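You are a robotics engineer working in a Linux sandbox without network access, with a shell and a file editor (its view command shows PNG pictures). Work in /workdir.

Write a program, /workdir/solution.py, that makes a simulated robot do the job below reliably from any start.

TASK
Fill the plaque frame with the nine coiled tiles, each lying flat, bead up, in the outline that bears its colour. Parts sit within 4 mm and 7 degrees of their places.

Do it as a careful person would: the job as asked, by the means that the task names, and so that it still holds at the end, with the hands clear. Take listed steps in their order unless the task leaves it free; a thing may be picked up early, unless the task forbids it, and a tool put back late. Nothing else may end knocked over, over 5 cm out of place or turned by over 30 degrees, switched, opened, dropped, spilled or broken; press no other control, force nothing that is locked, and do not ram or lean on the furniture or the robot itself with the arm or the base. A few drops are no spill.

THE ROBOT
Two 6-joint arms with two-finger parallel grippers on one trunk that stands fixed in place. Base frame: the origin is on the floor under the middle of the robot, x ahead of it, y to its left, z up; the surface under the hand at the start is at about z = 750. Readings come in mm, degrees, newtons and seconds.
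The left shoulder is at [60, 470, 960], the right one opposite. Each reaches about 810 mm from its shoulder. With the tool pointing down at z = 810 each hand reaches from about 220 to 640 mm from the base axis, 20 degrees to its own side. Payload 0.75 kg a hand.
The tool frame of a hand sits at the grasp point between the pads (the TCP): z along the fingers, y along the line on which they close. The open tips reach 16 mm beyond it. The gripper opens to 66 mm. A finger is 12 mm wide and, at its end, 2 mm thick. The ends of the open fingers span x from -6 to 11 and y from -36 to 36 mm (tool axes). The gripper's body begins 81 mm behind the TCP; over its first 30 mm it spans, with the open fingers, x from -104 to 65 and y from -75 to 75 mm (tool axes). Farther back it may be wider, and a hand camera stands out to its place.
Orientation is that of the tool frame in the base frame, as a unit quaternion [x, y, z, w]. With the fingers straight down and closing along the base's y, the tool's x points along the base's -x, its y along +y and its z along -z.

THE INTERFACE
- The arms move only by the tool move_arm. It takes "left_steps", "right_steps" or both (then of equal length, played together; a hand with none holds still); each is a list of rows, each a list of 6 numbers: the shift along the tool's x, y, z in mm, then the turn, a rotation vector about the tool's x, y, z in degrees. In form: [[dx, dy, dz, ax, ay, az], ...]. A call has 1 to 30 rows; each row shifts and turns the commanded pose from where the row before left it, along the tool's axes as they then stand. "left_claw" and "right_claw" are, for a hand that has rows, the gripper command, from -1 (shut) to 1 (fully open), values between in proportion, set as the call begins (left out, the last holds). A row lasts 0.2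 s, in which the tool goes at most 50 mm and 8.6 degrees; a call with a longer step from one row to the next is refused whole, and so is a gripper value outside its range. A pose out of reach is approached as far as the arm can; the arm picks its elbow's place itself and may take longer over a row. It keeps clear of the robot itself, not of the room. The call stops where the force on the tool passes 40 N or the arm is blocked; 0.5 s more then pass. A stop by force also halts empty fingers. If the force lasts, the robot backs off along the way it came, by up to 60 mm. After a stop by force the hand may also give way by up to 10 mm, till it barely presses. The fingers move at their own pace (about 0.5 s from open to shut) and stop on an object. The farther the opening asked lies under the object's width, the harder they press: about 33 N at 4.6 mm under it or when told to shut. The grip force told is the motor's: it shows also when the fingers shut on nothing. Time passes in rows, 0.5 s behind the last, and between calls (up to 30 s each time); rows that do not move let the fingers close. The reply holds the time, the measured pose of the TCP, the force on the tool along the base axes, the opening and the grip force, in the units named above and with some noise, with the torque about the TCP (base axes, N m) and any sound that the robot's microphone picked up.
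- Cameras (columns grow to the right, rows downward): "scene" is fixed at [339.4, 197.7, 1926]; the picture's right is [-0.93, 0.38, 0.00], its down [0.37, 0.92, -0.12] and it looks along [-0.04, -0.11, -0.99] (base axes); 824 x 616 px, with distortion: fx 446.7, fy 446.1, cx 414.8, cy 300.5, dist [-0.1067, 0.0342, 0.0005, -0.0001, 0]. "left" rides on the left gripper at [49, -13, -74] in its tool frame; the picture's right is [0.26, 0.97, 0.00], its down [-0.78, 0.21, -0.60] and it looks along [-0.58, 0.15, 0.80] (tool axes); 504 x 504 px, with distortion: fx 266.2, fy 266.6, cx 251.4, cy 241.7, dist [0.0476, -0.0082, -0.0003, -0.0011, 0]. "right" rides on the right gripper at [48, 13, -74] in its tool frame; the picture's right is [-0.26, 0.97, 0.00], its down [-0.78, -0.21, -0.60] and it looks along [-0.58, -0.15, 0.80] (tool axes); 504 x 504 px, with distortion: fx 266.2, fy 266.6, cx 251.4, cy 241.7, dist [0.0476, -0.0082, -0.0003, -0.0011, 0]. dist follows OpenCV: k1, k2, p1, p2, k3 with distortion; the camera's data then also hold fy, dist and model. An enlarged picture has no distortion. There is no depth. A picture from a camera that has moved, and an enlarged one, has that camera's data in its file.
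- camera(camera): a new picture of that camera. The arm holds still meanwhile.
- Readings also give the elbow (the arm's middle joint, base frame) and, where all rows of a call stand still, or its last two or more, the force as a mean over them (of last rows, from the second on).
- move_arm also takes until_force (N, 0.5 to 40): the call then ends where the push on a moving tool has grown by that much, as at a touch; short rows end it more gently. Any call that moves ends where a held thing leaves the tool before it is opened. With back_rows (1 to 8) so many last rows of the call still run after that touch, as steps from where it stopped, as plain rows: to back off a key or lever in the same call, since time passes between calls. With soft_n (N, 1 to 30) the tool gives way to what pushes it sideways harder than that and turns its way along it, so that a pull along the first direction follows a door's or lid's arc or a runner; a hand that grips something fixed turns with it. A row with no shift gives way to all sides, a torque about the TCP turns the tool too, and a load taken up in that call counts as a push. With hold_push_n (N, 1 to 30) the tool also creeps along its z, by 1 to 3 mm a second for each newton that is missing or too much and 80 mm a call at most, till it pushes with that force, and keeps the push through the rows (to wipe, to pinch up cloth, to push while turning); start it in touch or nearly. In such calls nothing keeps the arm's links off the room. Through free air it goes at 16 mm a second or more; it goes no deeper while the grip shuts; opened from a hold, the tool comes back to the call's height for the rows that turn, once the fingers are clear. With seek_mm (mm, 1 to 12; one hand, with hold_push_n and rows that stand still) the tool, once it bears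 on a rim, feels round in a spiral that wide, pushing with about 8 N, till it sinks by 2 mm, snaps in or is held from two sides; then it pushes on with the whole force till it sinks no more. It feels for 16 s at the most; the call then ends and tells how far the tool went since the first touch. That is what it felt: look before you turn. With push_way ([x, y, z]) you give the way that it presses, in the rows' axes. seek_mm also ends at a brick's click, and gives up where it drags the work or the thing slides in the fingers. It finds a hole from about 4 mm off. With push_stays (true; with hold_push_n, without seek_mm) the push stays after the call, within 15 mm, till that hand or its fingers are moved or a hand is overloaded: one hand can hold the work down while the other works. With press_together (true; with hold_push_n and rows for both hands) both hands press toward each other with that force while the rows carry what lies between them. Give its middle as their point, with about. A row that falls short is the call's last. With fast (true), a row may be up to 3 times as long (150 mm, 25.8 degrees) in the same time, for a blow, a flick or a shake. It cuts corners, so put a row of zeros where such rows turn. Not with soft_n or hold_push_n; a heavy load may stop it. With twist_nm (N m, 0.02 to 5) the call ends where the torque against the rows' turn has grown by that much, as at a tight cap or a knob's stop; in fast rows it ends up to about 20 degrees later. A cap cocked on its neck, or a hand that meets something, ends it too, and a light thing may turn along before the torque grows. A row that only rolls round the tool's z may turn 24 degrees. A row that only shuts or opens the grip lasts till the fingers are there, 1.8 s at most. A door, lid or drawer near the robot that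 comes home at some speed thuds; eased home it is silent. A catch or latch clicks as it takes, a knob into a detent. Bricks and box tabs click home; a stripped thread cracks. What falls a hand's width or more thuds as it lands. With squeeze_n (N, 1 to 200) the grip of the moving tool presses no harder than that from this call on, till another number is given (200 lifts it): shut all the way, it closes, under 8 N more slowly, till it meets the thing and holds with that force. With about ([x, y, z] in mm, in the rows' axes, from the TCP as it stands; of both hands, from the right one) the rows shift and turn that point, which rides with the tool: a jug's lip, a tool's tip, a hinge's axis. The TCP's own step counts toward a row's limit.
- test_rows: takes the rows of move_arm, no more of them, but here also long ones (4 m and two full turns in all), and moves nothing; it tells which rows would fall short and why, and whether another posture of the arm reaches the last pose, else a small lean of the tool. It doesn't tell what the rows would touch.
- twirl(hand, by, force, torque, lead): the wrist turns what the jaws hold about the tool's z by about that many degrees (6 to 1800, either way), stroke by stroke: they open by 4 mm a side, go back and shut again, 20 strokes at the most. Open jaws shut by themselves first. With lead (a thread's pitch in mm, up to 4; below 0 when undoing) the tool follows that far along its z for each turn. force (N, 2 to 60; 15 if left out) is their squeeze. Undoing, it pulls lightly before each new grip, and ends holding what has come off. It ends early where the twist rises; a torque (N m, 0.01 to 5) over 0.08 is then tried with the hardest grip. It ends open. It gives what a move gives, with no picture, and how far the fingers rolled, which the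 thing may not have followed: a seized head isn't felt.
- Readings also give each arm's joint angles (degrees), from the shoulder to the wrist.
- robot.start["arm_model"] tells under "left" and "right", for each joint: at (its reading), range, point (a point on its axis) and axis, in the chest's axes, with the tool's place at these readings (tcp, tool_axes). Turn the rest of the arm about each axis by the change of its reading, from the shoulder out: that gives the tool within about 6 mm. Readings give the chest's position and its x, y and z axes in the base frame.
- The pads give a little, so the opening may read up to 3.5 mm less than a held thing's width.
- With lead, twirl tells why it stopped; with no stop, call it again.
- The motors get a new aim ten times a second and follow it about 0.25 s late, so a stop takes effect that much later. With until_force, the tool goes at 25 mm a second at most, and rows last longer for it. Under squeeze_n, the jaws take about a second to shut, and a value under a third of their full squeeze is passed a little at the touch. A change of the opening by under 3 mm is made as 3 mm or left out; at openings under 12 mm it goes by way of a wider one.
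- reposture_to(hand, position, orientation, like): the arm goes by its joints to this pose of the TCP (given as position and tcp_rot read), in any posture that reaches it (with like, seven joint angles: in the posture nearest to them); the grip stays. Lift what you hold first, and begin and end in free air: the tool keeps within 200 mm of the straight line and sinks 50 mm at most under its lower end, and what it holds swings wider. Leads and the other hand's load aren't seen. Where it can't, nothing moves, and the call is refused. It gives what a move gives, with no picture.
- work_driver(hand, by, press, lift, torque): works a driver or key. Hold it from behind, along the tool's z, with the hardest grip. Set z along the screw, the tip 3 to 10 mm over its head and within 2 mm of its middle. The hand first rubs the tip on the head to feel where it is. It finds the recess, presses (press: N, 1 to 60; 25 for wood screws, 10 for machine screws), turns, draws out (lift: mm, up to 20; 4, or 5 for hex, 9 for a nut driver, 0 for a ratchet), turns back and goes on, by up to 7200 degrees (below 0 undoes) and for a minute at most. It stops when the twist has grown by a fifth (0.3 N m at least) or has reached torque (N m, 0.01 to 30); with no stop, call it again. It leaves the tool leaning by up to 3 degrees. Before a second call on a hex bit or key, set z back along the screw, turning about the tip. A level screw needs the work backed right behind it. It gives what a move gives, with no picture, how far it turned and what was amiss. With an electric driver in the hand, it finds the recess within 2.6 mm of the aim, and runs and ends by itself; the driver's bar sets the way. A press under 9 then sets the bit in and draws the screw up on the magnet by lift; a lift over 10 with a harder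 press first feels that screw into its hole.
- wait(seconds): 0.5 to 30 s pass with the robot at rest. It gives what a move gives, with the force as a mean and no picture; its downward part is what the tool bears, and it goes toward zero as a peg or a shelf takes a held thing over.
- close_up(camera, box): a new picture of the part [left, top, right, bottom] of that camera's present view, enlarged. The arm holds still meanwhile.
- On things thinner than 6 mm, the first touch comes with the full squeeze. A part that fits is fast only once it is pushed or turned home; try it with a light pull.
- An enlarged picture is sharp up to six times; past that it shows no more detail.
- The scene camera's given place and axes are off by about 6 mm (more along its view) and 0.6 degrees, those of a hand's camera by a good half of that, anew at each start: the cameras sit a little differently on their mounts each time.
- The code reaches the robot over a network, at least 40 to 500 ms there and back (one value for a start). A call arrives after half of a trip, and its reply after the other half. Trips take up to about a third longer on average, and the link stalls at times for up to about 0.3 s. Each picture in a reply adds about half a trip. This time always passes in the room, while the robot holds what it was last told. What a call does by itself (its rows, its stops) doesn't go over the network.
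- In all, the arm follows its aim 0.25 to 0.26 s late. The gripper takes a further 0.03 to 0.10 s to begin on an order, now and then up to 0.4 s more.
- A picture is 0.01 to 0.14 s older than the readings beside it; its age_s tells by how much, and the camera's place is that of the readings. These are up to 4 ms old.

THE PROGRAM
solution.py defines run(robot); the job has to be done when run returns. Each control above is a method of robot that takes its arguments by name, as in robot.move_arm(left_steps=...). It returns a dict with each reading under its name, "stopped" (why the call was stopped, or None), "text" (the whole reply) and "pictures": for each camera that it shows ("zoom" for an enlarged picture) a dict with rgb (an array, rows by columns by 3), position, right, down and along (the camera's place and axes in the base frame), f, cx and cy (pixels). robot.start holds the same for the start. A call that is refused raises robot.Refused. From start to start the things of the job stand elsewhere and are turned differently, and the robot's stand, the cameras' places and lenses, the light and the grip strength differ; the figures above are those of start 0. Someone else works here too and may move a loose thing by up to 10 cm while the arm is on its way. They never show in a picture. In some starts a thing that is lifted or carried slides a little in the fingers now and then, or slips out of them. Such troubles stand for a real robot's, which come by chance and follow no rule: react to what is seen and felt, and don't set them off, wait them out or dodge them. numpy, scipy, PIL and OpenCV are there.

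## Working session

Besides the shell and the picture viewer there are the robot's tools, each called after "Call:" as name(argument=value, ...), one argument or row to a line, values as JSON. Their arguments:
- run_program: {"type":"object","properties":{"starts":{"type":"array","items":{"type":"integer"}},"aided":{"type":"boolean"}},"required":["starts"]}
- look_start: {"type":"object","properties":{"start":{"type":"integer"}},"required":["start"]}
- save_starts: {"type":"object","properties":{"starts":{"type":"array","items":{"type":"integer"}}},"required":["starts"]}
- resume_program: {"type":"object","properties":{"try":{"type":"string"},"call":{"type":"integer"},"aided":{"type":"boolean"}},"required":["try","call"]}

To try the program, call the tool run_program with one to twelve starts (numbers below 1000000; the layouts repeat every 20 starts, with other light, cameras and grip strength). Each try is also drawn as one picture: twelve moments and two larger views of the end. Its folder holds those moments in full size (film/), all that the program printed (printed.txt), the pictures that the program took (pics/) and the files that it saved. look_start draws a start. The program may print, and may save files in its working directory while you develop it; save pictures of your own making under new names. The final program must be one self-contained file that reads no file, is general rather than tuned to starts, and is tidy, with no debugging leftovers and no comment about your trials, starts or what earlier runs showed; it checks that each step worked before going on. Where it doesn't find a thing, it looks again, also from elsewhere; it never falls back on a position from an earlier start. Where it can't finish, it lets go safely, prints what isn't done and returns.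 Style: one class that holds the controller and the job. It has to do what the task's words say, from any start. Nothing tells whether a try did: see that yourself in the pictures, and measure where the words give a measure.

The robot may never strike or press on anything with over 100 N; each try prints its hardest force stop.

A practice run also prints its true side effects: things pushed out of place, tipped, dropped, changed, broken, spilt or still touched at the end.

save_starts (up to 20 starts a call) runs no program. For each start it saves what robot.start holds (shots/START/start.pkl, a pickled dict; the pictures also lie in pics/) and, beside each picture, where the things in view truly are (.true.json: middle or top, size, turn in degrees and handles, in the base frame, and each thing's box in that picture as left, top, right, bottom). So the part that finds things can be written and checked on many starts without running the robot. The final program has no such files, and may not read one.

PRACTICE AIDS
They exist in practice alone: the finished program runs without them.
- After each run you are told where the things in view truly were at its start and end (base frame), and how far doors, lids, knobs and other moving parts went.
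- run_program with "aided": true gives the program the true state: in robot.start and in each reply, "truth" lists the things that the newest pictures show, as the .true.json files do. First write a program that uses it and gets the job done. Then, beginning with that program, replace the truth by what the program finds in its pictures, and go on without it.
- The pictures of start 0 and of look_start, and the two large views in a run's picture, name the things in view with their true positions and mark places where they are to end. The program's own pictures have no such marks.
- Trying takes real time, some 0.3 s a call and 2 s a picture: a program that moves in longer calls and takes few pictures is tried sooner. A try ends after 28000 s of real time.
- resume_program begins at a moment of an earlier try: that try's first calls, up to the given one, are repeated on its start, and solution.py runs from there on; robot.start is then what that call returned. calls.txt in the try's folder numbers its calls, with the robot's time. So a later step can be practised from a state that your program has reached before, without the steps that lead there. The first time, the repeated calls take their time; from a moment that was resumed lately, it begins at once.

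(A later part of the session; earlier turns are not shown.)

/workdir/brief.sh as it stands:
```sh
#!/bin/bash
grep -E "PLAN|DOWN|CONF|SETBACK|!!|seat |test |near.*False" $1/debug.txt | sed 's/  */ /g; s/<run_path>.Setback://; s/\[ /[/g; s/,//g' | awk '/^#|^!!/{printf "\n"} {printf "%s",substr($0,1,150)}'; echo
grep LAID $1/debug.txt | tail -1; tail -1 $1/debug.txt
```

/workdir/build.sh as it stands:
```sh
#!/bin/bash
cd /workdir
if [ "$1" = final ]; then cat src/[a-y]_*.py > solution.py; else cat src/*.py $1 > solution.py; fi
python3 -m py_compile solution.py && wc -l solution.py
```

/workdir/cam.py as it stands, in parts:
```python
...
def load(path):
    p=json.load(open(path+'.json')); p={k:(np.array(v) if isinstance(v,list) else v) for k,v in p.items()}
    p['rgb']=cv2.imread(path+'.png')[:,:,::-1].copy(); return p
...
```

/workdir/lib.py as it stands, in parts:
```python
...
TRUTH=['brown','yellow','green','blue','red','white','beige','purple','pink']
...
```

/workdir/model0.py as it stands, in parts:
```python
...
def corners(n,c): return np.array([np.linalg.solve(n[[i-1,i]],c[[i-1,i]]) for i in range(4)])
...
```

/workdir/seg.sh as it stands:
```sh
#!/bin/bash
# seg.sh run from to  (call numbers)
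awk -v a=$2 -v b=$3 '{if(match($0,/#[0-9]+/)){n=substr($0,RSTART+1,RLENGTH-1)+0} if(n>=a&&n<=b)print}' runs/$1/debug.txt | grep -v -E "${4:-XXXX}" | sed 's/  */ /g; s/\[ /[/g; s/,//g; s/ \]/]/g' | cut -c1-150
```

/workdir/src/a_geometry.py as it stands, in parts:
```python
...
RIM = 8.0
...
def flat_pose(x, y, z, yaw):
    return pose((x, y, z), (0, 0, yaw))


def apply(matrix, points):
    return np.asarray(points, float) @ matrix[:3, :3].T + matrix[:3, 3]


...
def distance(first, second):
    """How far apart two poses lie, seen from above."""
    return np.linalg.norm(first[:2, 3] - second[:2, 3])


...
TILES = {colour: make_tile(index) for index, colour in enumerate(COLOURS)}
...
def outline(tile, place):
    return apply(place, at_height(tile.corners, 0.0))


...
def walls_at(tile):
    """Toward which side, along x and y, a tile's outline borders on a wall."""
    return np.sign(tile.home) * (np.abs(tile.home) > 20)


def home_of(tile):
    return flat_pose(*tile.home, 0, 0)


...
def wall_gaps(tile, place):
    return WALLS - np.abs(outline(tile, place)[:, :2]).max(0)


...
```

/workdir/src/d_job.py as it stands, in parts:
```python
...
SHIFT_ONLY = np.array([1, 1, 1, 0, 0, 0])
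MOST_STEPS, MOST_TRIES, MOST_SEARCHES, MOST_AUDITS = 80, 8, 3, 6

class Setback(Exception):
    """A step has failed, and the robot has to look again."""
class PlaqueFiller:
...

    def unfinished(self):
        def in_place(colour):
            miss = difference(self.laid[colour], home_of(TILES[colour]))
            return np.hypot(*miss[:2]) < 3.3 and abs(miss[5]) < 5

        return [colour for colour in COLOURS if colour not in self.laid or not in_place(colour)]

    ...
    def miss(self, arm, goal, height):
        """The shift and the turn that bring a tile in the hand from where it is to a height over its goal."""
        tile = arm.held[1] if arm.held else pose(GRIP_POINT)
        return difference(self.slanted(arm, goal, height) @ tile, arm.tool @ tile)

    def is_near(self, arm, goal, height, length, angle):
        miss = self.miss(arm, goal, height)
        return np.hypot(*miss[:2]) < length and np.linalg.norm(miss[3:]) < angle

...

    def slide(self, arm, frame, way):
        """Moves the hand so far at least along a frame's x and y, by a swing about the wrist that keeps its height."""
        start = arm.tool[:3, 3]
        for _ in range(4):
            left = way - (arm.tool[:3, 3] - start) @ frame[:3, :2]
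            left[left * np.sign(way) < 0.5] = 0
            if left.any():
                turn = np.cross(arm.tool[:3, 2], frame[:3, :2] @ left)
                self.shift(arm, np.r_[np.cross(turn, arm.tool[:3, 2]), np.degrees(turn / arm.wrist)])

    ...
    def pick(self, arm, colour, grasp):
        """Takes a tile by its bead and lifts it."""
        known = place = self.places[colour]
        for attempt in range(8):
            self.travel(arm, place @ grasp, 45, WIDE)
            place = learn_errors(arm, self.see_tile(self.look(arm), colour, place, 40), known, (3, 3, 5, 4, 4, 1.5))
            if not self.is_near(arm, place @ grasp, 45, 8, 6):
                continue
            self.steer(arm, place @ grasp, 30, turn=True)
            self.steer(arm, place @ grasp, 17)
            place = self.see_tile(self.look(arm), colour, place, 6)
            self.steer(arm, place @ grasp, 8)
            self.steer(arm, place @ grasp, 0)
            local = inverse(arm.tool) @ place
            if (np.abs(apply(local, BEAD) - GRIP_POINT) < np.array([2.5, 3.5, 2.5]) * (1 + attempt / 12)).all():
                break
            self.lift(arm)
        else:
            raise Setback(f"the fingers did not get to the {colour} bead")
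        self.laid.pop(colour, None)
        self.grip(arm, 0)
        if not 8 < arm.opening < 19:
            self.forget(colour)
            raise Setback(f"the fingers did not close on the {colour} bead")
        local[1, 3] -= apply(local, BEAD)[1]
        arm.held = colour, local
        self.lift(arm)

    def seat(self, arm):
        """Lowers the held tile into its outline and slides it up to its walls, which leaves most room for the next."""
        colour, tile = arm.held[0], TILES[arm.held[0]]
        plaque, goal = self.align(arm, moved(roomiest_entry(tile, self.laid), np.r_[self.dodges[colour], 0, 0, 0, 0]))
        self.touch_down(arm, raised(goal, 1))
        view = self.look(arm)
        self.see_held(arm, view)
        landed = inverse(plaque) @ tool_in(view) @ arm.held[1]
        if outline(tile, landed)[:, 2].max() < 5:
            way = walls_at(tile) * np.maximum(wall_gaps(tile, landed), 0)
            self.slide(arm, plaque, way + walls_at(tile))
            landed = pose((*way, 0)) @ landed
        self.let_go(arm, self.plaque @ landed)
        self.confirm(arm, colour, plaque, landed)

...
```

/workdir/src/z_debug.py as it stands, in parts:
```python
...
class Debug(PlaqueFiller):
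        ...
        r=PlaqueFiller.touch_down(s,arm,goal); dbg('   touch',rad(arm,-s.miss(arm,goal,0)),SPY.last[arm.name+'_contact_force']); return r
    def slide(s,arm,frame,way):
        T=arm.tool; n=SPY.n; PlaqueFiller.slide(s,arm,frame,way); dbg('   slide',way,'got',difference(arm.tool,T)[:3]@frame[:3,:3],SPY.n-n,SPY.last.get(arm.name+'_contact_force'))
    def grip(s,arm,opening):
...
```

```bash
cd /workdir && python3 - <<'E'
def sub(f,a,b):
    s=open(f).read(); assert s.count(a)==1,(f,a,s.count(a)); open(f,'w').write(s.replace(a,b))
d='src/d_job.py'
sub(d,"            if not self.is_near(arm, place @ grasp, 45, 8, 6):","""            if distance(place, known) > 20:
                self.places[colour] = place
                self.laid.pop(colour, None)
                raise Setback(f"the {colour} tile has moved")
            if not self.is_near(arm, place @ grasp, 45, 8, 6):""")
sub(d,"= 80, 8, 3, 6","= 120, 12, 3, 6")
sub(d,"np.hypot(*miss[:2]) < 3.3 and","np.hypot(*miss[:2]) < 3 and")
E
./build.sh; cat > chk.py <<'E'
"""paste: plaque x y yaw then nine x y z yaw, one try a line"""
from lib import *
import sys
for l in sys.stdin:
    v=list(map(float,l.split())); P=flat_pose(v[1],v[2],0,v[3]); e=[]
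    for c,(x,y,z,yaw) in zip(TRUTH,np.reshape(v[4:],(9,4))):
        t=TILES[c]; h=apply(P,(*(t.home+(t.corners.max(0)+t.corners.min(0))/2),0)); e.append((np.hypot(x-h[0],y-h[1]),abs(yaw-v[3]),z))
    e=np.array(e); print(int(v[0]),'worst %.1f mm (%s) %.0f deg, z %.0f..%.0f'%(e[:,0].max(),TRUTH[e[:,0].argmax()],e[:,1].max(),e[:,2].min(),e[:,2].max()))
E
python3 chk.py <<'E'
20 346 86 -94 309 148 770 -94 303 91 770 -94 299 29 770 -94 351 145 770 -94 348 82 771 -94 341 26 770 -94 394 140 770 -94 390 81 770 -93 385 24 770 -94
25 425 146 -104 399 214 770 -104 383 157 771 -104 370 98 771 -104 438 204 771 -104 425 145 771 -103 411 88 771 -104 481 188 770 -103 467 133 770 -102 453 79 770 -104
32 369 136 -85 323 192 771 -85 328 131 770 -86 333 73 770 -85 364 194 771 -83 372 134 770 -86 374 77 770 -86 408 197 770 -85 414 138 770 -85 416 81 770 -85
E
grep LAID runs/021_start32/debug.txt | tail -1; ./seg.sh 021_start25 50 80 "search_plaque|learn|near|true|fit_tile|plaque score" | tail -14;  grep LAID runs/021_start25/debug.txt | cut -c1-40 | uniq -f2
```

```text
1569 solution.py
20 worst 3.9 mm (red) 1 deg, z 770..771
25 worst 2.5 mm (beige) 2 deg, z 770..771
32 worst 3.0 mm (red) 2 deg, z 770..771
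#386 LAID {'green': [0.6, -0.1, -0.3], 'beige': [-0.9, 1.0, 0.0], 'pink': [0.9, -0.3, -0.1], 'brown': [-1.2, -1.3, 0.0], 'blue': [-0.0, -0.4, 2.1], 'purple': [1.6, 1.0, -0.0], 'yellow': [1.5, 0.1, -1.0], 'white': [0.8, 0.0, -0.7], 'red': [2.1, 1.6, -1.1]} known 9
 steer 17 [-0.33 -1.19 -0.17 0.19 0.21 -0.02]
 steer 8 [-0.41 0.78 0.74 -0.51 -0.93 -0.18]
 steer 0 [0.01 -0.8 -0.33 -0.49 -0.93 -0.15]
 grip 0 10.7 [0.4 -0.18 -0.5 -0.05 -0.25 0.]
 seat green [-1.54 1.47 -0.] room 2.71
 #74 held green score 0.70 sup 46 bead [0.09 -0.09 9.67] turned [-0.01 0.01 0.55] 0.3
 #74 held green score 0.71 sup 46 bead [0.05 -0.03 9.58] turned [0.32 0.6 0.15] 8
 steer 22 [-0.84 0.48 -0.08 -0.04 0.19 -0.3]
 steer 11 [-0.68 -0.34 -0.43 0.1 0.18 -0.37]
 #77 held green score 0.72 sup 46 bead [0.12 -0.05 9.55] turned [0. 0. 0.] 0.3
 #77 held green score 0.72 sup 46 bead [0.07 -0.02 9.45] turned [0.22 0.73 0.13] 8
 steer 6 [0.18 -0.02 -0.39 0.2 0.29 -0.19]
 steer 1.5 [0.27 -0.69 0.63 0.2 0.29 -0.29]
 touch [-1.2 -0.34 -0.43 0.33 0.38 -0.26] [-0.4 0.6 4.8]
#30 LAID {} known 9
#61 LAID {'beige': [-0.1, 0.8, -0.0]} kn
#91 LAID {'beige': [-0.2, 0.8, 0.0], 'gr
#122 LAID {'beige': [-0.2, 0.5, 0.1], 'g
#157 LAID {'beige': [-0.1, 0.5, 0.1], 'g
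#183 LAID {'beige': [-0.2, 0.4, 0.1], 'g
#211 LAID {'beige': [0.1, 0.8, -0.0], 'g
#341 LAID {'beige': [0.1, 0.9, -0.0], 'g
#419 LAID {'beige': [0.7, 0.5, 0.1], 'gr
#447 LAID {'beige': [2.9, 0.4, 0.8], 'gr
```

```bash
cd /workdir && cat > t021.txt <<'E'
20 346 86 -94 309 148 770 -94 303 91 770 -94 299 29 770 -94 351 145 770 -94 348 82 771 -94 341 26 770 -94 394 140 770 -94 390 81 770 -93 385 24 770 -94
22 327 170 -82 278 223 770 -82 284 165 771 -82 293 105 771 -82 319 228 770 -82 327 171 770 -83 335 111 770 -83 363 233 771 -82 371 177 770 -82 378 119 771 -82
25 425 146 -104 399 214 770 -104 383 157 771 -104 370 98 771 -104 438 204 771 -104 425 145 771 -103 411 88 771 -104 481 188 770 -103 467 133 770 -102 453 79 770 -104
26 418 161 -85 371 218 770 -85 375 160 770 -85 380 99 770 -86 412 221 770 -85 418 162 771 -86 423 103 770 -85 457 223 770 -85 461 167 770 -86 465 106 770 -85
28 385 128 -91 344 189 770 -91 342 131 771 -90 340 70 771 -91 385 188 770 -91 386 129 771 -91 384 69 770 -91 430 185 771 -91 429 128 771 -91 426 69 770 -90
31 344 168 -90 303 228 770 -90 301 171 770 -89 301 109 770 -90 343 228 770 -90 346 167 770 -92 343 109 771 -91 389 225 770 -90 388 168 770 -90 387 110 771 -90
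32 369 136 -85 323 192 771 -85 328 131 770 -86 333 73 770 -85 364 194 771 -83 372 134 770 -86 374 77 770 -86 408 197 770 -85 414 138 770 -85 416 81 770 -85
33 312 182 -89 270 241 770 -89 268 183 771 -89 269 122 770 -89 312 241 771 -87 314 181 771 -88 312 122 771 -89 355 240 770 -89 356 182 770 -89 355 125 770 -88
E
python3 chk.py < t021.txt; cat > t42.py <<'E'
from lib import *
import ast
A=[];B=[]
for l in open('t021.txt'):
    v=list(map(float,l.split())); P=flat_pose(v[1],v[2],0,v[3]); L=[x for x in open(f'runs/021_start{int(v[0])}/debug.txt') if 'LAID' in x][-1]; L=ast.literal_eval(L[L.index('{'):L.index('}')+1]); a=[];b=[]
    for c,(x,y,z,yaw) in zip(TRUTH,np.reshape(v[4:],(9,4))):
        t=TILES[c]; m=(*((t.corners.max(0)+t.corners.min(0))/2),0); est=apply(home_of(t)@flat_pose(*L[c][:2],0,L[c][2]),m)
        a.append(apply(inverse(P),(x,y,0))[:2]-est[:2]); b.append(L[c][:2])
    A.append(a);B.append(b)
A=np.array(A);print(TRUTH);print(A.mean(0).T);print(A.std(0).T);print(np.mean(B,0).T)
print(json.load(open('shots/0/pics/000_scene.true.json')).keys())
E
python3 t42.py; python3 - <<'E'
import json
d=json.load(open('/workdir/shots/0/pics/000_scene.true.json'))
print([t for t in d['things'] if t['name'] in('coiled tile','plaque frame')][:2])
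E
```

```text
20 worst 3.9 mm (red) 1 deg, z 770..771
22 worst 2.2 mm (purple) 1 deg, z 770..771
25 worst 2.5 mm (beige) 2 deg, z 770..771
26 worst 2.9 mm (purple) 1 deg, z 770..771
28 worst 2.5 mm (brown) 1 deg, z 770..771
31 worst 2.3 mm (beige) 2 deg, z 770..771
32 worst 3.0 mm (red) 2 deg, z 770..771
33 worst 1.8 mm (yellow) 2 deg, z 770..771
['brown', 'yellow', 'green', 'blue', 'red', 'white', 'beige', 'purple', 'pink']
[[-0.43  0.21  0.2  -0.24 -0.21  0.01 -0.26 -0.1   0.17]
 [ 0.32  0.38  0.47  0.59  0.77  0.54  0.78  0.66  0.85]]
[[0.47 0.29 0.33 0.42 0.38 0.48 0.44 0.46 0.34]
 [0.35 0.36 0.75 0.31 0.2  0.28 0.36 0.36 0.42]]
[[-1.03 -0.84  0.61 -0.66  0.44  0.86 -0.41 -0.11  0.65]
 [-1.25 -0.93 -0.84 -0.76  0.26  0.29  0.69  0.64  0.46]]
dict_keys(['time_s', 'things'])
[{'name': 'plaque frame', 'centre': [351.0, 87.0, 758.0], 'size': [211.0, 163.0, 16.0], 'yaw': -93.0, 'tilt': 0, 'foot_top_z': [750.0, 766.0], 'box': [354, 269, 437, 360]}, {'name': 'coiled tile', 'centre': [384.0, 549.0, 771.0], 'size': [68.0, 56.0, 25.0], 'yaw': -123.0, 'tilt': 12, 'foot_top_z': [750.0, 792.0], 'box': [437, 469, 462, 496]}]
```

```bash
cd /workdir && python3 - <<'E'
def sub(f,a,b):
    s=open(f).read(); assert s.count(a)==1,(f,a,s.count(a)); open(f,'w').write(s.replace(a,b))
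d='src/d_job.py'
sub(d,"            return np.hypot(*miss[:2]) < 3 and abs(miss[5]) < 5","            return max(np.hypot(*miss[:2]), abs(miss[5]) / 1.6) < 2.4 + 0.9 * self.tries[colour] / MOST_TRIES")
sub(d,"    def unfinished(self):\n","    def unfinished(self):\n        \"\"\"The tiles that are not well within the tolerance; the margin shrinks as the tries run out.\"\"\"\n")
sub(d,'''    def slide(self, arm, frame, way):
        """Moves the hand so far at least along a frame's x and y, by a swing about the wrist that keeps its height."""''','''    def slide(self, arm, frame, way, walls):
        """Moves the hand along a frame's x and y, never back from a wall. It swings about the wrist to keep its height."""''')
sub(d,"left[left * np.sign(way) < 0.5] = 0","left[(np.abs(left) < 0.6) | (left * walls < 0)] = 0")
sub(d,'''        if outline(tile, landed)[:, 2].max() < 5:
            way = walls_at(tile) * np.maximum(wall_gaps(tile, landed), 0)
            self.slide(arm, plaque, way + walls_at(tile))
''','''        if outline(tile, landed)[:, 2].max() < RIM - 1:
            walls = walls_at(tile)
            way = np.where(walls, walls * wall_gaps(tile, landed), tile.home - landed[:2, 3])
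            self.slide(arm, plaque, way + walls, walls)
''')
z='src/z_debug.py'
sub(z,"def slide(s,arm,frame,way):","def slide(s,arm,frame,way,w):")
sub(z,"PlaqueFiller.slide(s,arm,frame,way)","PlaqueFiller.slide(s,arm,frame,way,w)")
E
./build.sh
```

```text
1571 solution.py
```

Call:
run_program(
  starts=[21,23,24,27,29,30,34,35,36,37],
)

```text
start 21: the program ran to its end; ended at 788 s after 453 calls; force stops 0; side effects: none; picture: runs/022_start21/film.png
truly, at the start (base frame, mm): plaque frame middle [435.0, 90.0, 758.0], turned -90.0 degrees; coiled tile middle [495.0, 527.0, 770.0], turned -79.0 degrees; coiled tile middle [355.0, -361.0, 770.0], turned 129.0 degrees; coiled tile middle [471.0, 276.0, 770.0], turned -102.0 degrees; coiled tile middle [461.0, -88.0, 770.0], turned 167.0 degrees; coiled tile middle [373.0, 417.0, 770.0], turned 55.0 degrees; coiled tile middle [351.0, -243.0, 770.0], turned -88.0 degrees; coiled tile middle [334.0, 298.0, 770.0], turned 110.0 degrees; coiled tile middle [489.0, -234.0, 770.0], turned -7.0 degrees; coiled tile middle [500.0, 447.0, 770.0], turned -178.0 degrees; fully wound handle middle [635.0, -305.0, 754.0], turned -22.0 degrees; tile board middle [417.0, -203.0, 754.0], turned -86.0 degrees; loose twine end middle [623.0, -490.0, 752.0]; black ribbon middle [567.0, 102.0, 751.0], its own corners [[547.0, 312.0, 751.0], [547.0, -102.0, 751.0], [617.0, -177.0, 751.0], [588.0, 402.0, 751.0]], 100% lying open; bare cardboard frame middle [630.0, 75.0, 752.0], turned -95.0 degrees; bare cardboard frame middle [635.0, -55.0, 752.0], turned -82.0 degrees
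truly, at the end (base frame, mm): plaque frame middle [432.0, 91.0, 758.0], turned -91.0 degrees; coiled tile middle [391.0, 152.0, 770.0], turned -91.0 degrees; coiled tile middle [389.0, 94.0, 771.0], turned -91.0 degrees; coiled tile middle [388.0, 33.0, 770.0], turned -90.0 degrees; coiled tile middle [433.0, 151.0, 771.0], turned -91.0 degrees; coiled tile middle [432.0, 90.0, 771.0], turned -90.0 degrees; coiled tile middle [431.0, 32.0, 770.0], turned -91.0 degrees; coiled tile middle [477.0, 148.0, 770.0], turned -91.0 degrees; coiled tile middle [476.0, 91.0, 771.0], turned -91.0 degrees; coiled tile middle [473.0, 32.0, 771.0], turned -91.0 degrees; lining cloth middle [-28.0, -1009.0, 766.0], its own corners [[-188.0, -1129.0, 766.0], [110.0, -1142.0, 767.0], [127.0, -898.0, 766.0], [-172.0, -886.0, 766.0]], 100% lying open
truly, parts that move: loaded glue stick slides from -28 (shut) to 72 (open) mm: 0 at the start, 0 to 0 on the way, 0 at the end; glue gun trigger turns from 0 (shut) to 20 (open) degrees: -0 at the start, -0 to -0 on the way, -0 at the end; wire stand turns from 105 (shut) to 0 (open) degrees: 0 at the start, 0 to 0 on the way, 0 at the end
Setback: the blue tile does not lie flat.
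All nine tiles lie in their outlines.

start 23: the program ran to its end; ended at 715 s after 439 calls; force stops 0; side effects: none; picture: runs/022_start23/film.png
truly, at the start (base frame, mm): plaque frame middle [360.0, 174.0, 758.0], turned -91.0 degrees; coiled tile middle [382.0, 625.0, 770.0], turned -99.0 degrees; coiled tile middle [230.0, -265.0, 770.0], turned 100.0 degrees; coiled tile middle [373.0, 376.0, 770.0], turned -100.0 degrees; coiled tile middle [425.0, -90.0, 769.0], turned 50.0 degrees; coiled tile middle [286.0, 601.0, 770.0], turned 93.0 degrees; coiled tile middle [361.0, -242.0, 770.0], turned -123.0 degrees; coiled tile middle [235.0, 497.0, 770.0], turned 172.0 degrees; coiled tile middle [235.0, -28.0, 770.0], turned 160.0 degrees; coiled tile middle [375.0, 473.0, 770.0], turned 94.0 degrees; tile board middle [319.0, -112.0, 754.0], turned -88.0 degrees; black ribbon middle [467.0, 201.0, 751.0], its own corners [[447.0, 411.0, 751.0], [447.0, -2.0, 751.0], [517.0, -77.0, 751.0], [488.0, 502.0, 751.0]], 100% lying open; fully wound handle middle [535.0, -205.0, 754.0], turned -22.0 degrees; bare cardboard frame middle [535.0, 45.0, 752.0], turned -82.0 degrees; bare cardboard frame middle [530.0, 175.0, 752.0], turned -95.0 degrees; loose twine end middle [523.0, -391.0, 752.0]
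truly, at the end (base frame, mm): plaque frame middle [359.0, 174.0, 758.0], turned -91.0 degrees; coiled tile middle [318.0, 234.0, 770.0], turned -91.0 degrees; coiled tile middle [315.0, 176.0, 770.0], turned -91.0 degrees; coiled tile middle [315.0, 114.0, 770.0], turned -91.0 degrees; coiled tile middle [360.0, 232.0, 770.0], turned -88.0 degrees; coiled tile middle [358.0, 173.0, 770.0], turned -88.0 degrees; coiled tile middle [359.0, 114.0, 770.0], turned -90.0 degrees; coiled tile middle [403.0, 230.0, 770.0], turned -91.0 degrees; coiled tile middle [402.0, 173.0, 770.0], turned -91.0 degrees; coiled tile middle [401.0, 114.0, 770.0], turned -91.0 degrees; lining cloth middle [-128.0, -909.0, 766.0], its own corners [[-289.0, -1029.0, 766.0], [10.0, -1042.0, 767.0], [26.0, -798.0, 766.0], [-272.0, -786.0, 766.0]], 100% lying open; sewing desk lid middle [346.0, -961.0, 759.0], turned to -0.0 degrees (shut 0.0, open 100.0)
truly, parts that move: sewing desk lid turns from 0 (shut) to 100 (open) degrees: -0 at the start, -0 to -0 on the way, -0 at the end; loaded glue stick slides from -28 (shut) to 72 (open) mm: 0 at the start, 0 to 0 on the way, 0 at the end; wire stand turns from 105 (shut) to 0 (open) degrees: 0 at the start, 0 to 0 on the way, 0 at the end; glue gun trigger turns from 0 (shut) to 20 (open) degrees: -0 at the start, -0 to -0 on the way, -0 at the end
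Setback: the white tile is not where it was.
All nine tiles lie in their outlines.

start 24: the program ran to its end; ended at 799 s after 423 calls; force stops 0; side effects: none; picture: runs/022_start24/film.png
truly, at the start (base frame, mm): plaque frame middle [330.0, 193.0, 758.0], turned -86.0 degrees; coiled tile middle [328.0, 658.0, 770.0], turned 102.0 degrees; coiled tile middle [291.0, -238.0, 770.0], turned 92.0 degrees; coiled tile middle [362.0, 407.0, 770.0], turned -99.0 degrees; coiled tile middle [394.0, -60.0, 770.0], turned -64.0 degrees; coiled tile middle [242.0, 521.0, 770.0], turned -84.0 degrees; coiled tile middle [403.0, -264.0, 770.0], turned 177.0 degrees; coiled tile middle [224.0, 406.0, 770.0], turned -76.0 degrees; coiled tile middle [269.0, 17.0, 770.0], turned -149.0 degrees; coiled tile middle [394.0, 543.0, 770.0], turned 150.0 degrees; tile board middle [329.0, -109.0, 754.0], turned -93.0 degrees; fully wound handle middle [535.0, -205.0, 754.0], turned -22.0 degrees; loose twine end middle [523.0, -391.0, 752.0]; black ribbon middle [467.0, 201.0, 751.0], its own corners [[447.0, 411.0, 751.0], [447.0, -2.0, 751.0], [517.0, -77.0, 751.0], [488.0, 502.0, 751.0]], 100% lying open; woven basket middle [680.0, -90.0, 804.0], turned -8.0 degrees; bare cardboard frame middle [535.0, 45.0, 752.0], turned -82.0 degrees
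truly, at the end (base frame, mm): plaque frame middle [338.0, 199.0, 758.0], turned -86.0 degrees; coiled tile middle [292.0, 255.0, 770.0], turned -86.0 degrees; coiled tile middle [294.0, 197.0, 770.0], turned -86.0 degrees; coiled tile middle [298.0, 137.0, 770.0], turned -86.0 degrees; coiled tile middle [334.0, 259.0, 771.0], turned -86.0 degrees; coiled tile middle [338.0, 199.0, 771.0], turned -87.0 degrees; coiled tile middle [342.0, 140.0, 771.0], turned -86.0 degrees; coiled tile middle [377.0, 260.0, 771.0], turned -86.0 degrees; coiled tile middle [382.0, 201.0, 771.0], turned -86.0 degrees; coiled tile middle [385.0, 144.0, 770.0], turned -86.0 degrees; lining cloth middle [-128.0, -909.0, 766.0], its own corners [[-289.0, -1029.0, 766.0], [10.0, -1042.0, 767.0], [26.0, -798.0, 766.0], [-272.0, -786.0, 766.0]], 100% lying open; sewing desk lid middle [346.0, -961.0, 759.0], turned to -0.0 degrees (shut 0.0, open 100.0); tile board middle [311.0, 509.0, 754.0], turned -89.0 degrees; bead jar middle [50.0, -1130.0, 813.0], turned -90.0 degrees
truly, parts that move: sewing desk lid turns from 0 (shut) to 100 (open) degrees: -0 at the start, -0 to -0 on the way, -0 at the end; loaded glue stick slides from -28 (shut) to 72 (open) mm: 0 at the start, 0 to 0 on the way, 0 at the end; glue gun trigger turns from 0 (shut) to 20 (open) degrees: -0 at the start, -0 to -0 on the way, -0 at the end; wire stand turns from 105 (shut) to 0 (open) degrees: 0 at the start, 0 to 0 on the way, 0 at the end
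All nine tiles lie in their outlines.

start 27: the program ran to its end; ended at 660 s after 407 calls; force stops 0; side effects: none; picture: runs/022_start27/film.png
truly, at the start (base frame, mm): plaque frame middle [325.0, 35.0, 758.0], turned -94.0 degrees; coiled tile middle [403.0, 455.0, 770.0], turned -123.0 degrees; coiled tile middle [266.0, -320.0, 770.0], turned -150.0 degrees; coiled tile middle [373.0, 208.0, 770.0], turned -12.0 degrees; coiled tile middle [421.0, -244.0, 769.0], turned -121.0 degrees; coiled tile middle [255.0, 454.0, 770.0], turned 13.0 degrees; coiled tile middle [366.0, -422.0, 770.0], turned -26.0 degrees; coiled tile middle [260.0, 238.0, 770.0], turned -136.0 degrees; coiled tile middle [245.0, -213.0, 770.0], turned -110.0 degrees; coiled tile middle [397.0, 341.0, 770.0], turned -1.0 degrees; black ribbon middle [467.0, 51.0, 751.0], its own corners [[447.0, 261.0, 751.0], [447.0, -152.0, 751.0], [517.0, -227.0, 751.0], [488.0, 352.0, 751.0]], 100% lying open; tile board middle [317.0, -292.0, 754.0], turned -90.0 degrees; fully wound handle middle [535.0, -355.0, 754.0], turned -22.0 degrees; loose twine end middle [523.0, -541.0, 752.0]; bare cardboard frame middle [530.0, 25.0, 752.0], turned -95.0 degrees; bare cardboard frame middle [535.0, -105.0, 752.0], turned -82.0 degrees
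truly, at the end (base frame, mm): plaque frame middle [326.0, 36.0, 758.0], turned -94.0 degrees; coiled tile middle [289.0, 97.0, 770.0], turned -94.0 degrees; coiled tile middle [283.0, 39.0, 771.0], turned -94.0 degrees; coiled tile middle [280.0, -21.0, 771.0], turned -94.0 degrees; coiled tile middle [329.0, 95.0, 771.0], turned -94.0 degrees; coiled tile middle [327.0, 36.0, 771.0], turned -95.0 degrees; coiled tile middle [321.0, -23.0, 770.0], turned -94.0 degrees; coiled tile middle [374.0, 90.0, 771.0], turned -94.0 degrees; coiled tile middle [370.0, 34.0, 770.0], turned -95.0 degrees; coiled tile middle [365.0, -25.0, 771.0], turned -94.0 degrees
truly, parts that move: loaded glue stick slides from -28 (shut) to 72 (open) mm: 0 at the start, 0 to 0 on the way, 0 at the end; glue gun trigger turns from 0 (shut) to 20 (open) degrees: -0 at the start, -0 to -0 on the way, -0 at the end; wire stand turns from 105 (shut) to 0 (open) degrees: 0 at the start, 0 to 0 on the way, 0 at the end
Setback: the pink tile does not lie flat.
All nine tiles lie in their outlines.

start 29: the program ran to its end; ended at 664 s after 420 calls; force stops 0; side effects: none; picture: runs/022_start29/film.png
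truly, at the start (base frame, mm): plaque frame middle [458.0, 203.0, 758.0], turned -93.0 degrees; coiled tile middle [529.0, 648.0, 770.0], turned 52.0 degrees; coiled tile middle [384.0, -164.0, 770.0], turned -52.0 degrees; coiled tile middle [506.0, 399.0, 770.0], turned 34.0 degrees; coiled tile middle [559.0, -16.0, 770.0], turned 24.0 degrees; coiled tile middle [379.0, 571.0, 770.0], turned 102.0 degrees; coiled tile middle [568.0, -177.0, 769.0], turned -121.0 degrees; coiled tile middle [394.0, 451.0, 770.0], turned -162.0 degrees; coiled tile middle [432.0, 5.0, 770.0], turned -96.0 degrees; coiled tile middle [531.0, 500.0, 770.0], turned 100.0 degrees; tile board middle [463.0, -130.0, 754.0], turned -91.0 degrees
truly, at the end (base frame, mm): plaque frame middle [456.0, 203.0, 758.0], turned -94.0 degrees; coiled tile middle [420.0, 265.0, 770.0], turned -94.0 degrees; coiled tile middle [413.0, 207.0, 771.0], turned -94.0 degrees; coiled tile middle [409.0, 146.0, 770.0], turned -94.0 degrees; coiled tile middle [460.0, 262.0, 771.0], turned -94.0 degrees; coiled tile middle [456.0, 202.0, 771.0], turned -94.0 degrees; coiled tile middle [451.0, 144.0, 771.0], turned -94.0 degrees; coiled tile middle [504.0, 256.0, 770.0], turned -94.0 degrees; coiled tile middle [500.0, 197.0, 770.0], turned -95.0 degrees; coiled tile middle [495.0, 141.0, 770.0], turned -94.0 degrees; lining cloth middle [22.0, -909.0, 766.0], its own corners [[-139.0, -1029.0, 766.0], [160.0, -1042.0, 767.0], [176.0, -798.0, 766.0], [-122.0, -786.0, 766.0]], 100% lying open; sewing desk top drawer middle [75.0, -940.0, 645.0], slid to 0.0 (shut 0.0, open 340.0)
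truly, parts that move: sewing desk top drawer slides from 0 (shut) to 340 (open) mm: 0 at the start, 0 to 0 on the way, 0 at the end; loaded glue stick slides from -28 (shut) to 72 (open) mm: 0 at the start, 0 to 0 on the way, 0 at the end; glue gun trigger turns from 0 (shut) to 20 (open) degrees: -0 at the start, -0 to -0 on the way, -0 at the end
All nine tiles lie in their outlines.

start 30: the program ran to its end; ended at 1877 s after 1074 calls; force stops 0; side effects: none; picture: runs/022_start30/film.png
truly, at the start (base frame, mm): plaque frame middle [335.0, 190.0, 758.0], turned -90.0 degrees; coiled tile middle [256.0, 554.0, 770.0], turned -48.0 degrees; coiled tile middle [251.0, -210.0, 770.0], turned -48.0 degrees; coiled tile middle [376.0, 362.0, 770.0], turned 66.0 degrees; coiled tile middle [432.0, 27.0, 768.0], turned -62.0 degrees; coiled tile middle [263.0, 642.0, 770.0], turned 2.0 degrees; coiled tile middle [417.0, -148.0, 770.0], turned -112.0 degrees; coiled tile middle [246.0, 425.0, 770.0], turned 97.0 degrees; coiled tile middle [278.0, -34.0, 770.0], turned -110.0 degrees; coiled tile middle [406.0, 495.0, 770.0], turned -159.0 degrees; tile board middle [325.0, -108.0, 754.0], turned -90.0 degrees; black ribbon middle [467.0, 201.0, 751.0], its own corners [[447.0, 411.0, 751.0], [447.0, -2.0, 751.0], [517.0, -77.0, 751.0], [488.0, 502.0, 751.0]], 100% lying open; bare cardboard frame middle [530.0, 175.0, 752.0], turned -95.0 degrees; bare cardboard frame middle [535.0, 45.0, 752.0], turned -82.0 degrees; fully wound handle middle [535.0, -205.0, 754.0], turned -22.0 degrees; loaded glue stick middle [625.0, 299.0, 883.0], slid to 0.0 (shut -28.0, open 72.0)
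truly, at the end (base frame, mm): plaque frame middle [338.0, 188.0, 758.0], turned -91.0 degrees; coiled tile middle [261.0, 551.0, 770.0], turned -55.0 degrees; coiled tile middle [294.0, 190.0, 771.0], turned -91.0 degrees; coiled tile middle [294.0, 129.0, 770.0], turned -90.0 degrees; coiled tile middle [338.0, 248.0, 770.0], turned -91.0 degrees; coiled tile middle [339.0, 188.0, 770.0], turned -91.0 degrees; coiled tile middle [336.0, 128.0, 771.0], turned -91.0 degrees; coiled tile middle [236.0, 414.0, 770.0], turned 97.0 degrees; coiled tile middle [382.0, 186.0, 770.0], turned -91.0 degrees; coiled tile middle [380.0, 129.0, 770.0], turned -91.0 degrees; lining cloth middle [-128.0, -909.0, 766.0], its own corners [[-289.0, -1029.0, 766.0], [10.0, -1042.0, 767.0], [26.0, -798.0, 766.0], [-272.0, -786.0, 766.0]], 100% lying open; sewing desk lid middle [346.0, -961.0, 759.0], turned to -0.0 degrees (shut 0.0, open 100.0); bead jar middle [50.0, -1130.0, 813.0], turned -90.0 degrees; tile board middle [311.0, 482.0, 754.0], turned -90.0 degrees
truly, parts that move: loaded glue stick slides from -28 (shut) to 72 (open) mm: 0 at the start, 0 to 0 on the way, 0 at the end; sewing desk lid turns from 0 (shut) to 100 (open) degrees: -0 at the start, -0 to -0 on the way, -0 at the end; glue gun trigger turns from 0 (shut) to 20 (open) degrees: -0 at the start, -0 to -0 on the way, -0 at the end; wire stand turns from 105 (shut) to 0 (open) degrees: 0 at the start, 0 to 0 on the way, 0 at the end
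Setback: the plaque is not where it was.
Setback: the plaque is not where it was.
Setback: the plaque is not where it was.
Setback: the plaque is not where it was.
Setback: the plaque is not where it was.
Setback: the plaque is not where it was.
Setback: the plaque is not where it was.
Setback: the plaque is not where it was.
Setback: the plaque is not where it was.
Setback: the plaque is not where it was.
Setback: the plaque is not where it was.
Setback: the plaque is not where it was.
Setback: the plaque is not where it was.
Setback: the plaque is not where it was.
Setback: the plaque is not where it was.
Setback: the plaque is not where it was.
Setback: the plaque is not where it was.
Setback: the plaque is not where it was.
Setback: the plaque is not where it was.
Setback: the plaque is not where it was.
Setback: the plaque is not where it was.
Setback: the plaque is not where it was.
Setback: the plaque is not where it was.
Setback: the plaque is not where it was.
Not in place: beige, brown.

start 34: the program ran to its end; ended at 750 s after 473 calls; force stops 2, the hardest at 40 N; side effects: none; picture: runs/022_start34/film.png
truly, at the start (base frame, mm): plaque frame middle [324.0, 136.0, 758.0], turned -84.0 degrees; coiled tile middle [382.0, 577.0, 770.0], turned 13.0 degrees; coiled tile middle [276.0, -301.0, 770.0], turned -122.0 degrees; coiled tile middle [397.0, 306.0, 770.0], turned -166.0 degrees; coiled tile middle [407.0, -59.0, 770.0], turned -4.0 degrees; coiled tile middle [262.0, 548.0, 770.0], turned 41.0 degrees; coiled tile middle [407.0, -320.0, 770.0], turned -116.0 degrees; coiled tile middle [248.0, 413.0, 770.0], turned 48.0 degrees; coiled tile middle [245.0, -127.0, 770.0], turned -135.0 degrees; coiled tile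 middle [378.0, 424.0, 770.0], turned 142.0 degrees; fully wound handle middle [535.0, -255.0, 754.0], turned -22.0 degrees; tile board middle [326.0, -172.0, 754.0], turned -88.0 degrees; loose twine end middle [523.0, -441.0, 752.0]; black ribbon middle [467.0, 151.0, 751.0], its own corners [[447.0, 361.0, 751.0], [447.0, -52.0, 751.0], [517.0, -127.0, 751.0], [488.0, 452.0, 751.0]], 100% lying open; bare cardboard frame middle [535.0, -5.0, 752.0], turned -82.0 degrees; bare cardboard frame middle [530.0, 125.0, 752.0], turned -95.0 degrees
truly, at the end (base frame, mm): plaque frame middle [327.0, 135.0, 758.0], turned -85.0 degrees; coiled tile middle [280.0, 191.0, 770.0], turned -85.0 degrees; coiled tile middle [283.0, 132.0, 770.0], turned -85.0 degrees; coiled tile middle [288.0, 72.0, 771.0], turned -85.0 degrees; coiled tile middle [322.0, 195.0, 771.0], turned -85.0 degrees; coiled tile middle [327.0, 134.0, 771.0], turned -85.0 degrees; coiled tile middle [332.0, 76.0, 771.0], turned -85.0 degrees; coiled tile middle [365.0, 196.0, 771.0], turned -85.0 degrees; coiled tile middle [371.0, 138.0, 770.0], turned -85.0 degrees; coiled tile middle [374.0, 80.0, 770.0], turned -85.0 degrees; lining cloth middle [-129.0, -959.0, 766.0], its own corners [[-289.0, -1079.0, 766.0], [10.0, -1092.0, 767.0], [26.0, -848.0, 766.0], [-272.0, -836.0, 766.0]], 100% lying open
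truly, parts that move: loaded glue stick slides from -28 (shut) to 72 (open) mm: 0 at the start, 0 to 0 on the way, 0 at the end; glue gun trigger turns from 0 (shut) to 20 (open) degrees: -0 at the start, -0 to -0 on the way, -0 at the end; wire stand turns from 105 (shut) to 0 (open) degrees: 0 at the start, 0 to 0 on the way, 0 at the end
Setback: the plaque is not where it was.
All nine tiles lie in their outlines.

start 35: the program ran to its end; ended at 719 s after 417 calls; force stops 0; side effects: none; picture: runs/022_start35/film.png
truly, at the start (base frame, mm): plaque frame middle [314.0, 84.0, 758.0], turned -89.0 degrees; coiled tile middle [359.0, 551.0, 770.0], turned -64.0 degrees; coiled tile middle [299.0, -381.0, 770.0], turned 170.0 degrees; coiled tile middle [401.0, 253.0, 770.0], turned 19.0 degrees; coiled tile middle [414.0, -197.0, 770.0], turned -67.0 degrees; coiled tile middle [247.0, 501.0, 770.0], turned -1.0 degrees; coiled tile middle [304.0, -275.0, 770.0], turned -76.0 degrees; coiled tile middle [263.0, 293.0, 770.0], turned 132.0 degrees; coiled tile middle [397.0, -344.0, 770.0], turned -71.0 degrees; coiled tile middle [371.0, 411.0, 770.0], turned 75.0 degrees; loose twine end middle [523.0, -490.0, 752.0]; tile board middle [336.0, -221.0, 754.0], turned -90.0 degrees; fully wound handle middle [535.0, -305.0, 754.0], turned -22.0 degrees; black ribbon middle [467.0, 102.0, 751.0], its own corners [[447.0, 312.0, 751.0], [447.0, -102.0, 751.0], [517.0, -177.0, 751.0], [488.0, 402.0, 751.0]], 100% lying open; bare cardboard frame middle [535.0, -55.0, 752.0], turned -82.0 degrees; bare cardboard frame middle [530.0, 75.0, 752.0], turned -95.0 degrees
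truly, at the end (base frame, mm): plaque frame middle [314.0, 85.0, 758.0], turned -88.0 degrees; coiled tile middle [272.0, 143.0, 770.0], turned -88.0 degrees; coiled tile middle [270.0, 84.0, 770.0], turned -88.0 degrees; coiled tile middle [272.0, 24.0, 770.0], turned -88.0 degrees; coiled tile middle [312.0, 145.0, 770.0], turned -88.0 degrees; coiled tile middle [315.0, 84.0, 771.0], turned -88.0 degrees; coiled tile middle [315.0, 26.0, 771.0], turned -88.0 degrees; coiled tile middle [357.0, 144.0, 770.0], turned -88.0 degrees; coiled tile middle [358.0, 87.0, 771.0], turned -88.0 degrees; coiled tile middle [358.0, 28.0, 771.0], turned -89.0 degrees; lining cloth middle [-128.0, -1009.0, 766.0], its own corners [[-288.0, -1129.0, 766.0], [10.0, -1142.0, 767.0], [27.0, -898.0, 766.0], [-272.0, -886.0, 766.0]], 100% lying open
truly, parts that move: loaded glue stick slides from -28 (shut) to 72 (open) mm: 0 at the start, 0 to 0 on the way, 0 at the end; glue gun trigger turns from 0 (shut) to 20 (open) degrees: -0 at the start, -0 to -0 on the way, -0 at the end; wire stand turns from 105 (shut) to 0 (open) degrees: 0 at the start, 0 to 0 on the way, 0 at the end
Setback: the yellow tile does not lie flat.
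All nine tiles lie in their outlines.

start 36: the program ran to its end; ended at 617 s after 375 calls; force stops 0; side effects: none; picture: runs/022_start36/film.png
truly, at the start (base frame, mm): plaque frame middle [354.0, 234.0, 758.0], turned -85.0 degrees; coiled tile middle [376.0, 710.0, 768.0], turned 121.0 degrees; coiled tile middle [303.0, -104.0, 770.0], turned 11.0 degrees; coiled tile middle [395.0, 424.0, 770.0], turned -14.0 degrees; coiled tile middle [415.0, -15.0, 770.0], turned -36.0 degrees; coiled tile middle [277.0, 658.0, 770.0], turned -87.0 degrees; coiled tile middle [385.0, -188.0, 770.0], turned -98.0 degrees; coiled tile middle [250.0, 486.0, 770.0], turned -1.0 degrees; coiled tile middle [226.0, 0.0, 770.0], turned 167.0 degrees; coiled tile middle [414.0, 521.0, 770.0], turned 24.0 degrees; black ribbon middle [467.0, 252.0, 751.0], its own corners [[447.0, 462.0, 751.0], [447.0, 48.0, 751.0], [517.0, -27.0, 751.0], [488.0, 552.0, 751.0]], 100% lying open; tile board middle [327.0, -62.0, 754.0], turned -87.0 degrees; bare cardboard frame middle [530.0, 225.0, 752.0], turned -95.0 degrees; loaded glue stick middle [625.0, 349.0, 883.0], slid to 0.0 (shut -28.0, open 72.0); glue gun middle [640.0, 281.0, 827.0], turned -78.0 degrees; glue gun trigger middle [636.0, 301.0, 809.0], turned to -0.0 degrees (shut 0.0, open 20.0)
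truly, at the end (base frame, mm): plaque frame middle [355.0, 238.0, 758.0], turned -86.0 degrees; coiled tile middle [309.0, 294.0, 771.0], turned -86.0 degrees; coiled tile middle [311.0, 236.0, 771.0], turned -86.0 degrees; coiled tile middle [317.0, 176.0, 770.0], turned -86.0 degrees; coiled tile middle [350.0, 297.0, 771.0], turned -86.0 degrees; coiled tile middle [355.0, 239.0, 771.0], turned -85.0 degrees; coiled tile middle [359.0, 179.0, 770.0], turned -85.0 degrees; coiled tile middle [395.0, 299.0, 770.0], turned -86.0 degrees; coiled tile middle [399.0, 242.0, 770.0], turned -86.0 degrees; coiled tile middle [401.0, 183.0, 770.0], turned -86.0 degrees; lining cloth middle [-128.0, -859.0, 766.0], its own corners [[-288.0, -979.0, 766.0], [10.0, -992.0, 767.0], [27.0, -748.0, 766.0], [-272.0, -736.0, 766.0]], 100% lying open; sewing desk lid middle [346.0, -911.0, 759.0], turned to -0.0 degrees (shut 0.0, open 100.0); bead jar middle [50.0, -1080.0, 813.0], turned -90.0 degrees; tile board middle [325.0, 538.0, 754.0], turned -90.0 degrees
truly, parts that move: loaded glue stick slides from -28 (shut) to 72 (open) mm: 0 at the start, 0 to 0 on the way, 0 at the end; glue gun trigger turns from 0 (shut) to 20 (open) degrees: -0 at the start, -0 to -0 on the way, -0 at the end; sewing desk lid turns from 0 (shut) to 100 (open) degrees: -0 at the start, -0 to -0 on the way, -0 at the end; wire stand turns from 105 (shut) to 0 (open) degrees: 0 at the start, 0 to 0 on the way, 0 at the end
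Setback: the red tile has moved.
Setback: the red tile has moved.
All nine tiles lie in their outlines.

start 37: the program ran to its end; ended at 1555 s after 791 calls; force stops 6, the hardest at 53 N; side effects: none; picture: runs/022_start37/film.png
truly, at the start (base frame, mm): plaque frame middle [325.0, 164.0, 758.0], turned -93.0 degrees; coiled tile middle [241.0, 485.0, 770.0], turned -6.0 degrees; coiled tile middle [229.0, -316.0, 770.0], turned -95.0 degrees; coiled tile middle [371.0, 334.0, 770.0], turned 62.0 degrees; coiled tile middle [386.0, -22.0, 770.0], turned -72.0 degrees; coiled tile middle [265.0, 606.0, 770.0], turned 33.0 degrees; coiled tile middle [325.0, -312.0, 770.0], turned -91.0 degrees; coiled tile middle [244.0, 398.0, 770.0], turned 79.0 degrees; coiled tile middle [259.0, -154.0, 770.0], turned -169.0 degrees; coiled tile middle [380.0, 458.0, 770.0], turned 95.0 degrees; black ribbon middle [467.0, 151.0, 751.0], its own corners [[447.0, 361.0, 751.0], [447.0, -52.0, 751.0], [517.0, -127.0, 751.0], [488.0, 452.0, 751.0]], 100% lying open; bare cardboard frame middle [530.0, 125.0, 752.0], turned -95.0 degrees; bare cardboard frame middle [535.0, -5.0, 752.0], turned -82.0 degrees; loose twine end middle [523.0, -441.0, 752.0]; tile board middle [318.0, -159.0, 754.0], turned -86.0 degrees; fully wound handle middle [535.0, -255.0, 754.0], turned -22.0 degrees
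truly, at the end (base frame, mm): plaque frame middle [325.0, 166.0, 758.0], turned -93.0 degrees; coiled tile middle [287.0, 228.0, 771.0], turned -94.0 degrees; coiled tile middle [281.0, 169.0, 771.0], turned -93.0 degrees; coiled tile middle [278.0, 109.0, 770.0], turned -93.0 degrees; coiled tile middle [328.0, 226.0, 771.0], turned -93.0 degrees; coiled tile middle [325.0, 166.0, 771.0], turned -94.0 degrees; coiled tile middle [320.0, 107.0, 770.0], turned -93.0 degrees; coiled tile middle [235.0, 432.0, 769.0], turned 79.0 degrees; coiled tile middle [369.0, 162.0, 770.0], turned -93.0 degrees; coiled tile middle [364.0, 105.0, 770.0], turned -93.0 degrees; lining cloth middle [-129.0, -959.0, 766.0], its own corners [[-289.0, -1079.0, 766.0], [10.0, -1092.0, 767.0], [26.0, -848.0, 766.0], [-272.0, -836.0, 766.0]], 100% lying open; sewing desk lid middle [346.0, -1011.0, 759.0], turned to -0.0 degrees (shut 0.0, open 100.0)
truly, parts that move: sewing desk lid turns from 0 (shut) to 100 (open) degrees: -0 at the start, -0 to -0 on the way, -0 at the end; loaded glue stick slides from -28 (shut) to 72 (open) mm: 0 at the start, 0 to 0 on the way, 0 at the end; glue gun trigger turns from 0 (shut) to 20 (open) degrees: -0 at the start, -0 to -0 on the way, -0 at the end; wire stand turns from 105 (shut) to 0 (open) degrees: 0 at the start, 0 to 0 on the way, 0 at the end
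Setback: the plaque is not where it was.
Setback: the plaque is not where it was.
Setback: the plaque is not where it was.
Setback: the plaque is not where it was.
Setback: the plaque is not where it was.
Setback: the plaque is not where it was.
Setback: the plaque is not where it was.
Setback: the plaque is not where it was.
Setback: the plaque is not where it was.
Setback: the plaque is not where it was.
Setback: the plaque is not where it was.
Setback: the plaque is not where it was.
Setback: the pink tile has moved.
Setback: the brown tile has moved.
Setback: the red tile has moved.
Not in place: beige.
```

```bash
cd /workdir && for r in 30 37 34; do echo == $r; grep -E "PLAN|SETBACK|^!!" runs/022_start$r/debug.txt | grep -B1 -E "SETBACK|^!!" | sed 's/  */ /g; s/,//g; s/<run_path>.Setback: //' | cut -c1-130 | grep -v "^--" | head -8; done; grep -h '^!!' runs/022_start3[47]/debug.txt | cut -c1-70; n=$(grep -m1 SETBACK runs/022_start30/debug.txt | sed 's/#\([0-9]*\).*/\1/'); ./seg.sh 022_start30 $((n-1)) $n "XXX" | tail -8;  n=$(grep -m1 SETBACK runs/022_start37/debug.txt | sed 's/#\([0-9]*\).*/\1/'); ./seg.sh 022_start37 $((n-1)) $n "XXX" | tail -8
```

```text
== 30
#87 PLAN beige left take [225 429 780 -4 20 21] put [352 254 783 0 -22 -144] tilt 2
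#99 SETBACK the plaque is not where it was
#117 PLAN beige left take [223 429 779 0 21 11] put [352 255 783 -4 -22 -154] tilt 2
#129 SETBACK the plaque is not where it was
#147 PLAN beige left take [222 429 779 0 20 12] put [352 255 783 -4 -22 -154] tilt 2
#159 SETBACK the plaque is not where it was
#177 PLAN beige left take [222 429 779 0 20 11] put [352 255 783 -4 -22 -154] tilt 2
#189 SETBACK the plaque is not where it was
== 37
#69 PLAN beige left take [234 402 781 2 14 11] put [361 226 784 -1 -15 -144] tilt 2
#80 SETBACK the plaque is not where it was
#97 PLAN beige left take [233 398 779 2 14 13] put [361 226 784 -1 -15 -144] tilt 1
#108 SETBACK the plaque is not where it was
#125 PLAN beige left take [232 401 780 -1 14 21] put [361 225 784 2 -15 -134] tilt 2
#136 SETBACK the plaque is not where it was
#153 PLAN beige left take [232 404 780 -1 14 20] put [361 225 784 2 -15 -134] tilt 2
#164 SETBACK the plaque is not where it was
== 34
#69 PLAN beige left take [247 411 781 6 4 -34] put [362 200 784 -1 -8 -142] tilt 1
#85 SETBACK the plaque is not where it was
!! 95 move_arm stopped in row 4 (left hand): the force on the tool passed its limit at 40 N (the readings are from after the stop)
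!! 104 move_arm stopped in row 4 (left hand): the force on the tool passed its limit at 40 N (the readings are from after the stop
!! 95 move_arm stopped in row 4 (left hand): the force on the tool pas
!! 104 move_arm stopped in row 4 (left hand): the force on the tool pa
!! 287 move_arm stopped in row 4 (left hand): the force on the tool pa
!! 298 move_arm stopped in row 4 (left hand): the force on the tool pa
!! 329 move_arm stopped in row 4 (left hand): the force on the tool pa
!! 371 move_arm stopped in row 4 (left hand): the force on the tool pa
!! 382 move_arm stopped in row 4 (left hand): the force on the tool pa
!! 415 move_arm stopped in row 1 (left hand): the force on the tool pa
 #99 held beige score 0.78 sup 51 bead [1.35 0.33 10.36] turned [-0.04 -0. 0.08] 0.3
 search_plaque 0.10 [1.2 -0. 0. 0. 0. 0.]
 #99 plaque score 0.38 sup 36 [311.14 196.27 758.79 -0.67 -0.2 -90.39] moved [-0.28 0.89 0.79 -0.67 -0.2 -0.17]
#99 SETBACK <run_path>.Setback: the plaque is not where it was
 search_plaque 0.87 [0. 0. 0. 0. 0. 0.]
 #80 held beige score 0.76 sup 57 bead [1.88 0.66 11.08] turned [0.01 -0. -0.08] 0.3
 #80 held beige score 0.68 sup 57 bead [1.85 0.11 9.62] turned [-4.95 3.67 -1.86] 8
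 search_plaque 0.10 [-1.2 0.07 0. 0. 0. -0.]
 #80 plaque score 0.41 sup 40 [314.99 170.85 759.77 -1.09 -0.52 -93.14] moved [-0.52 1.55 1.77 -1.09 -0.52 0.14]
#80 SETBACK <run_path>.Setback: the plaque is not where it was
 search_plaque 0.92 [-1.2 0.07 0. 0. 0. -0.]
```

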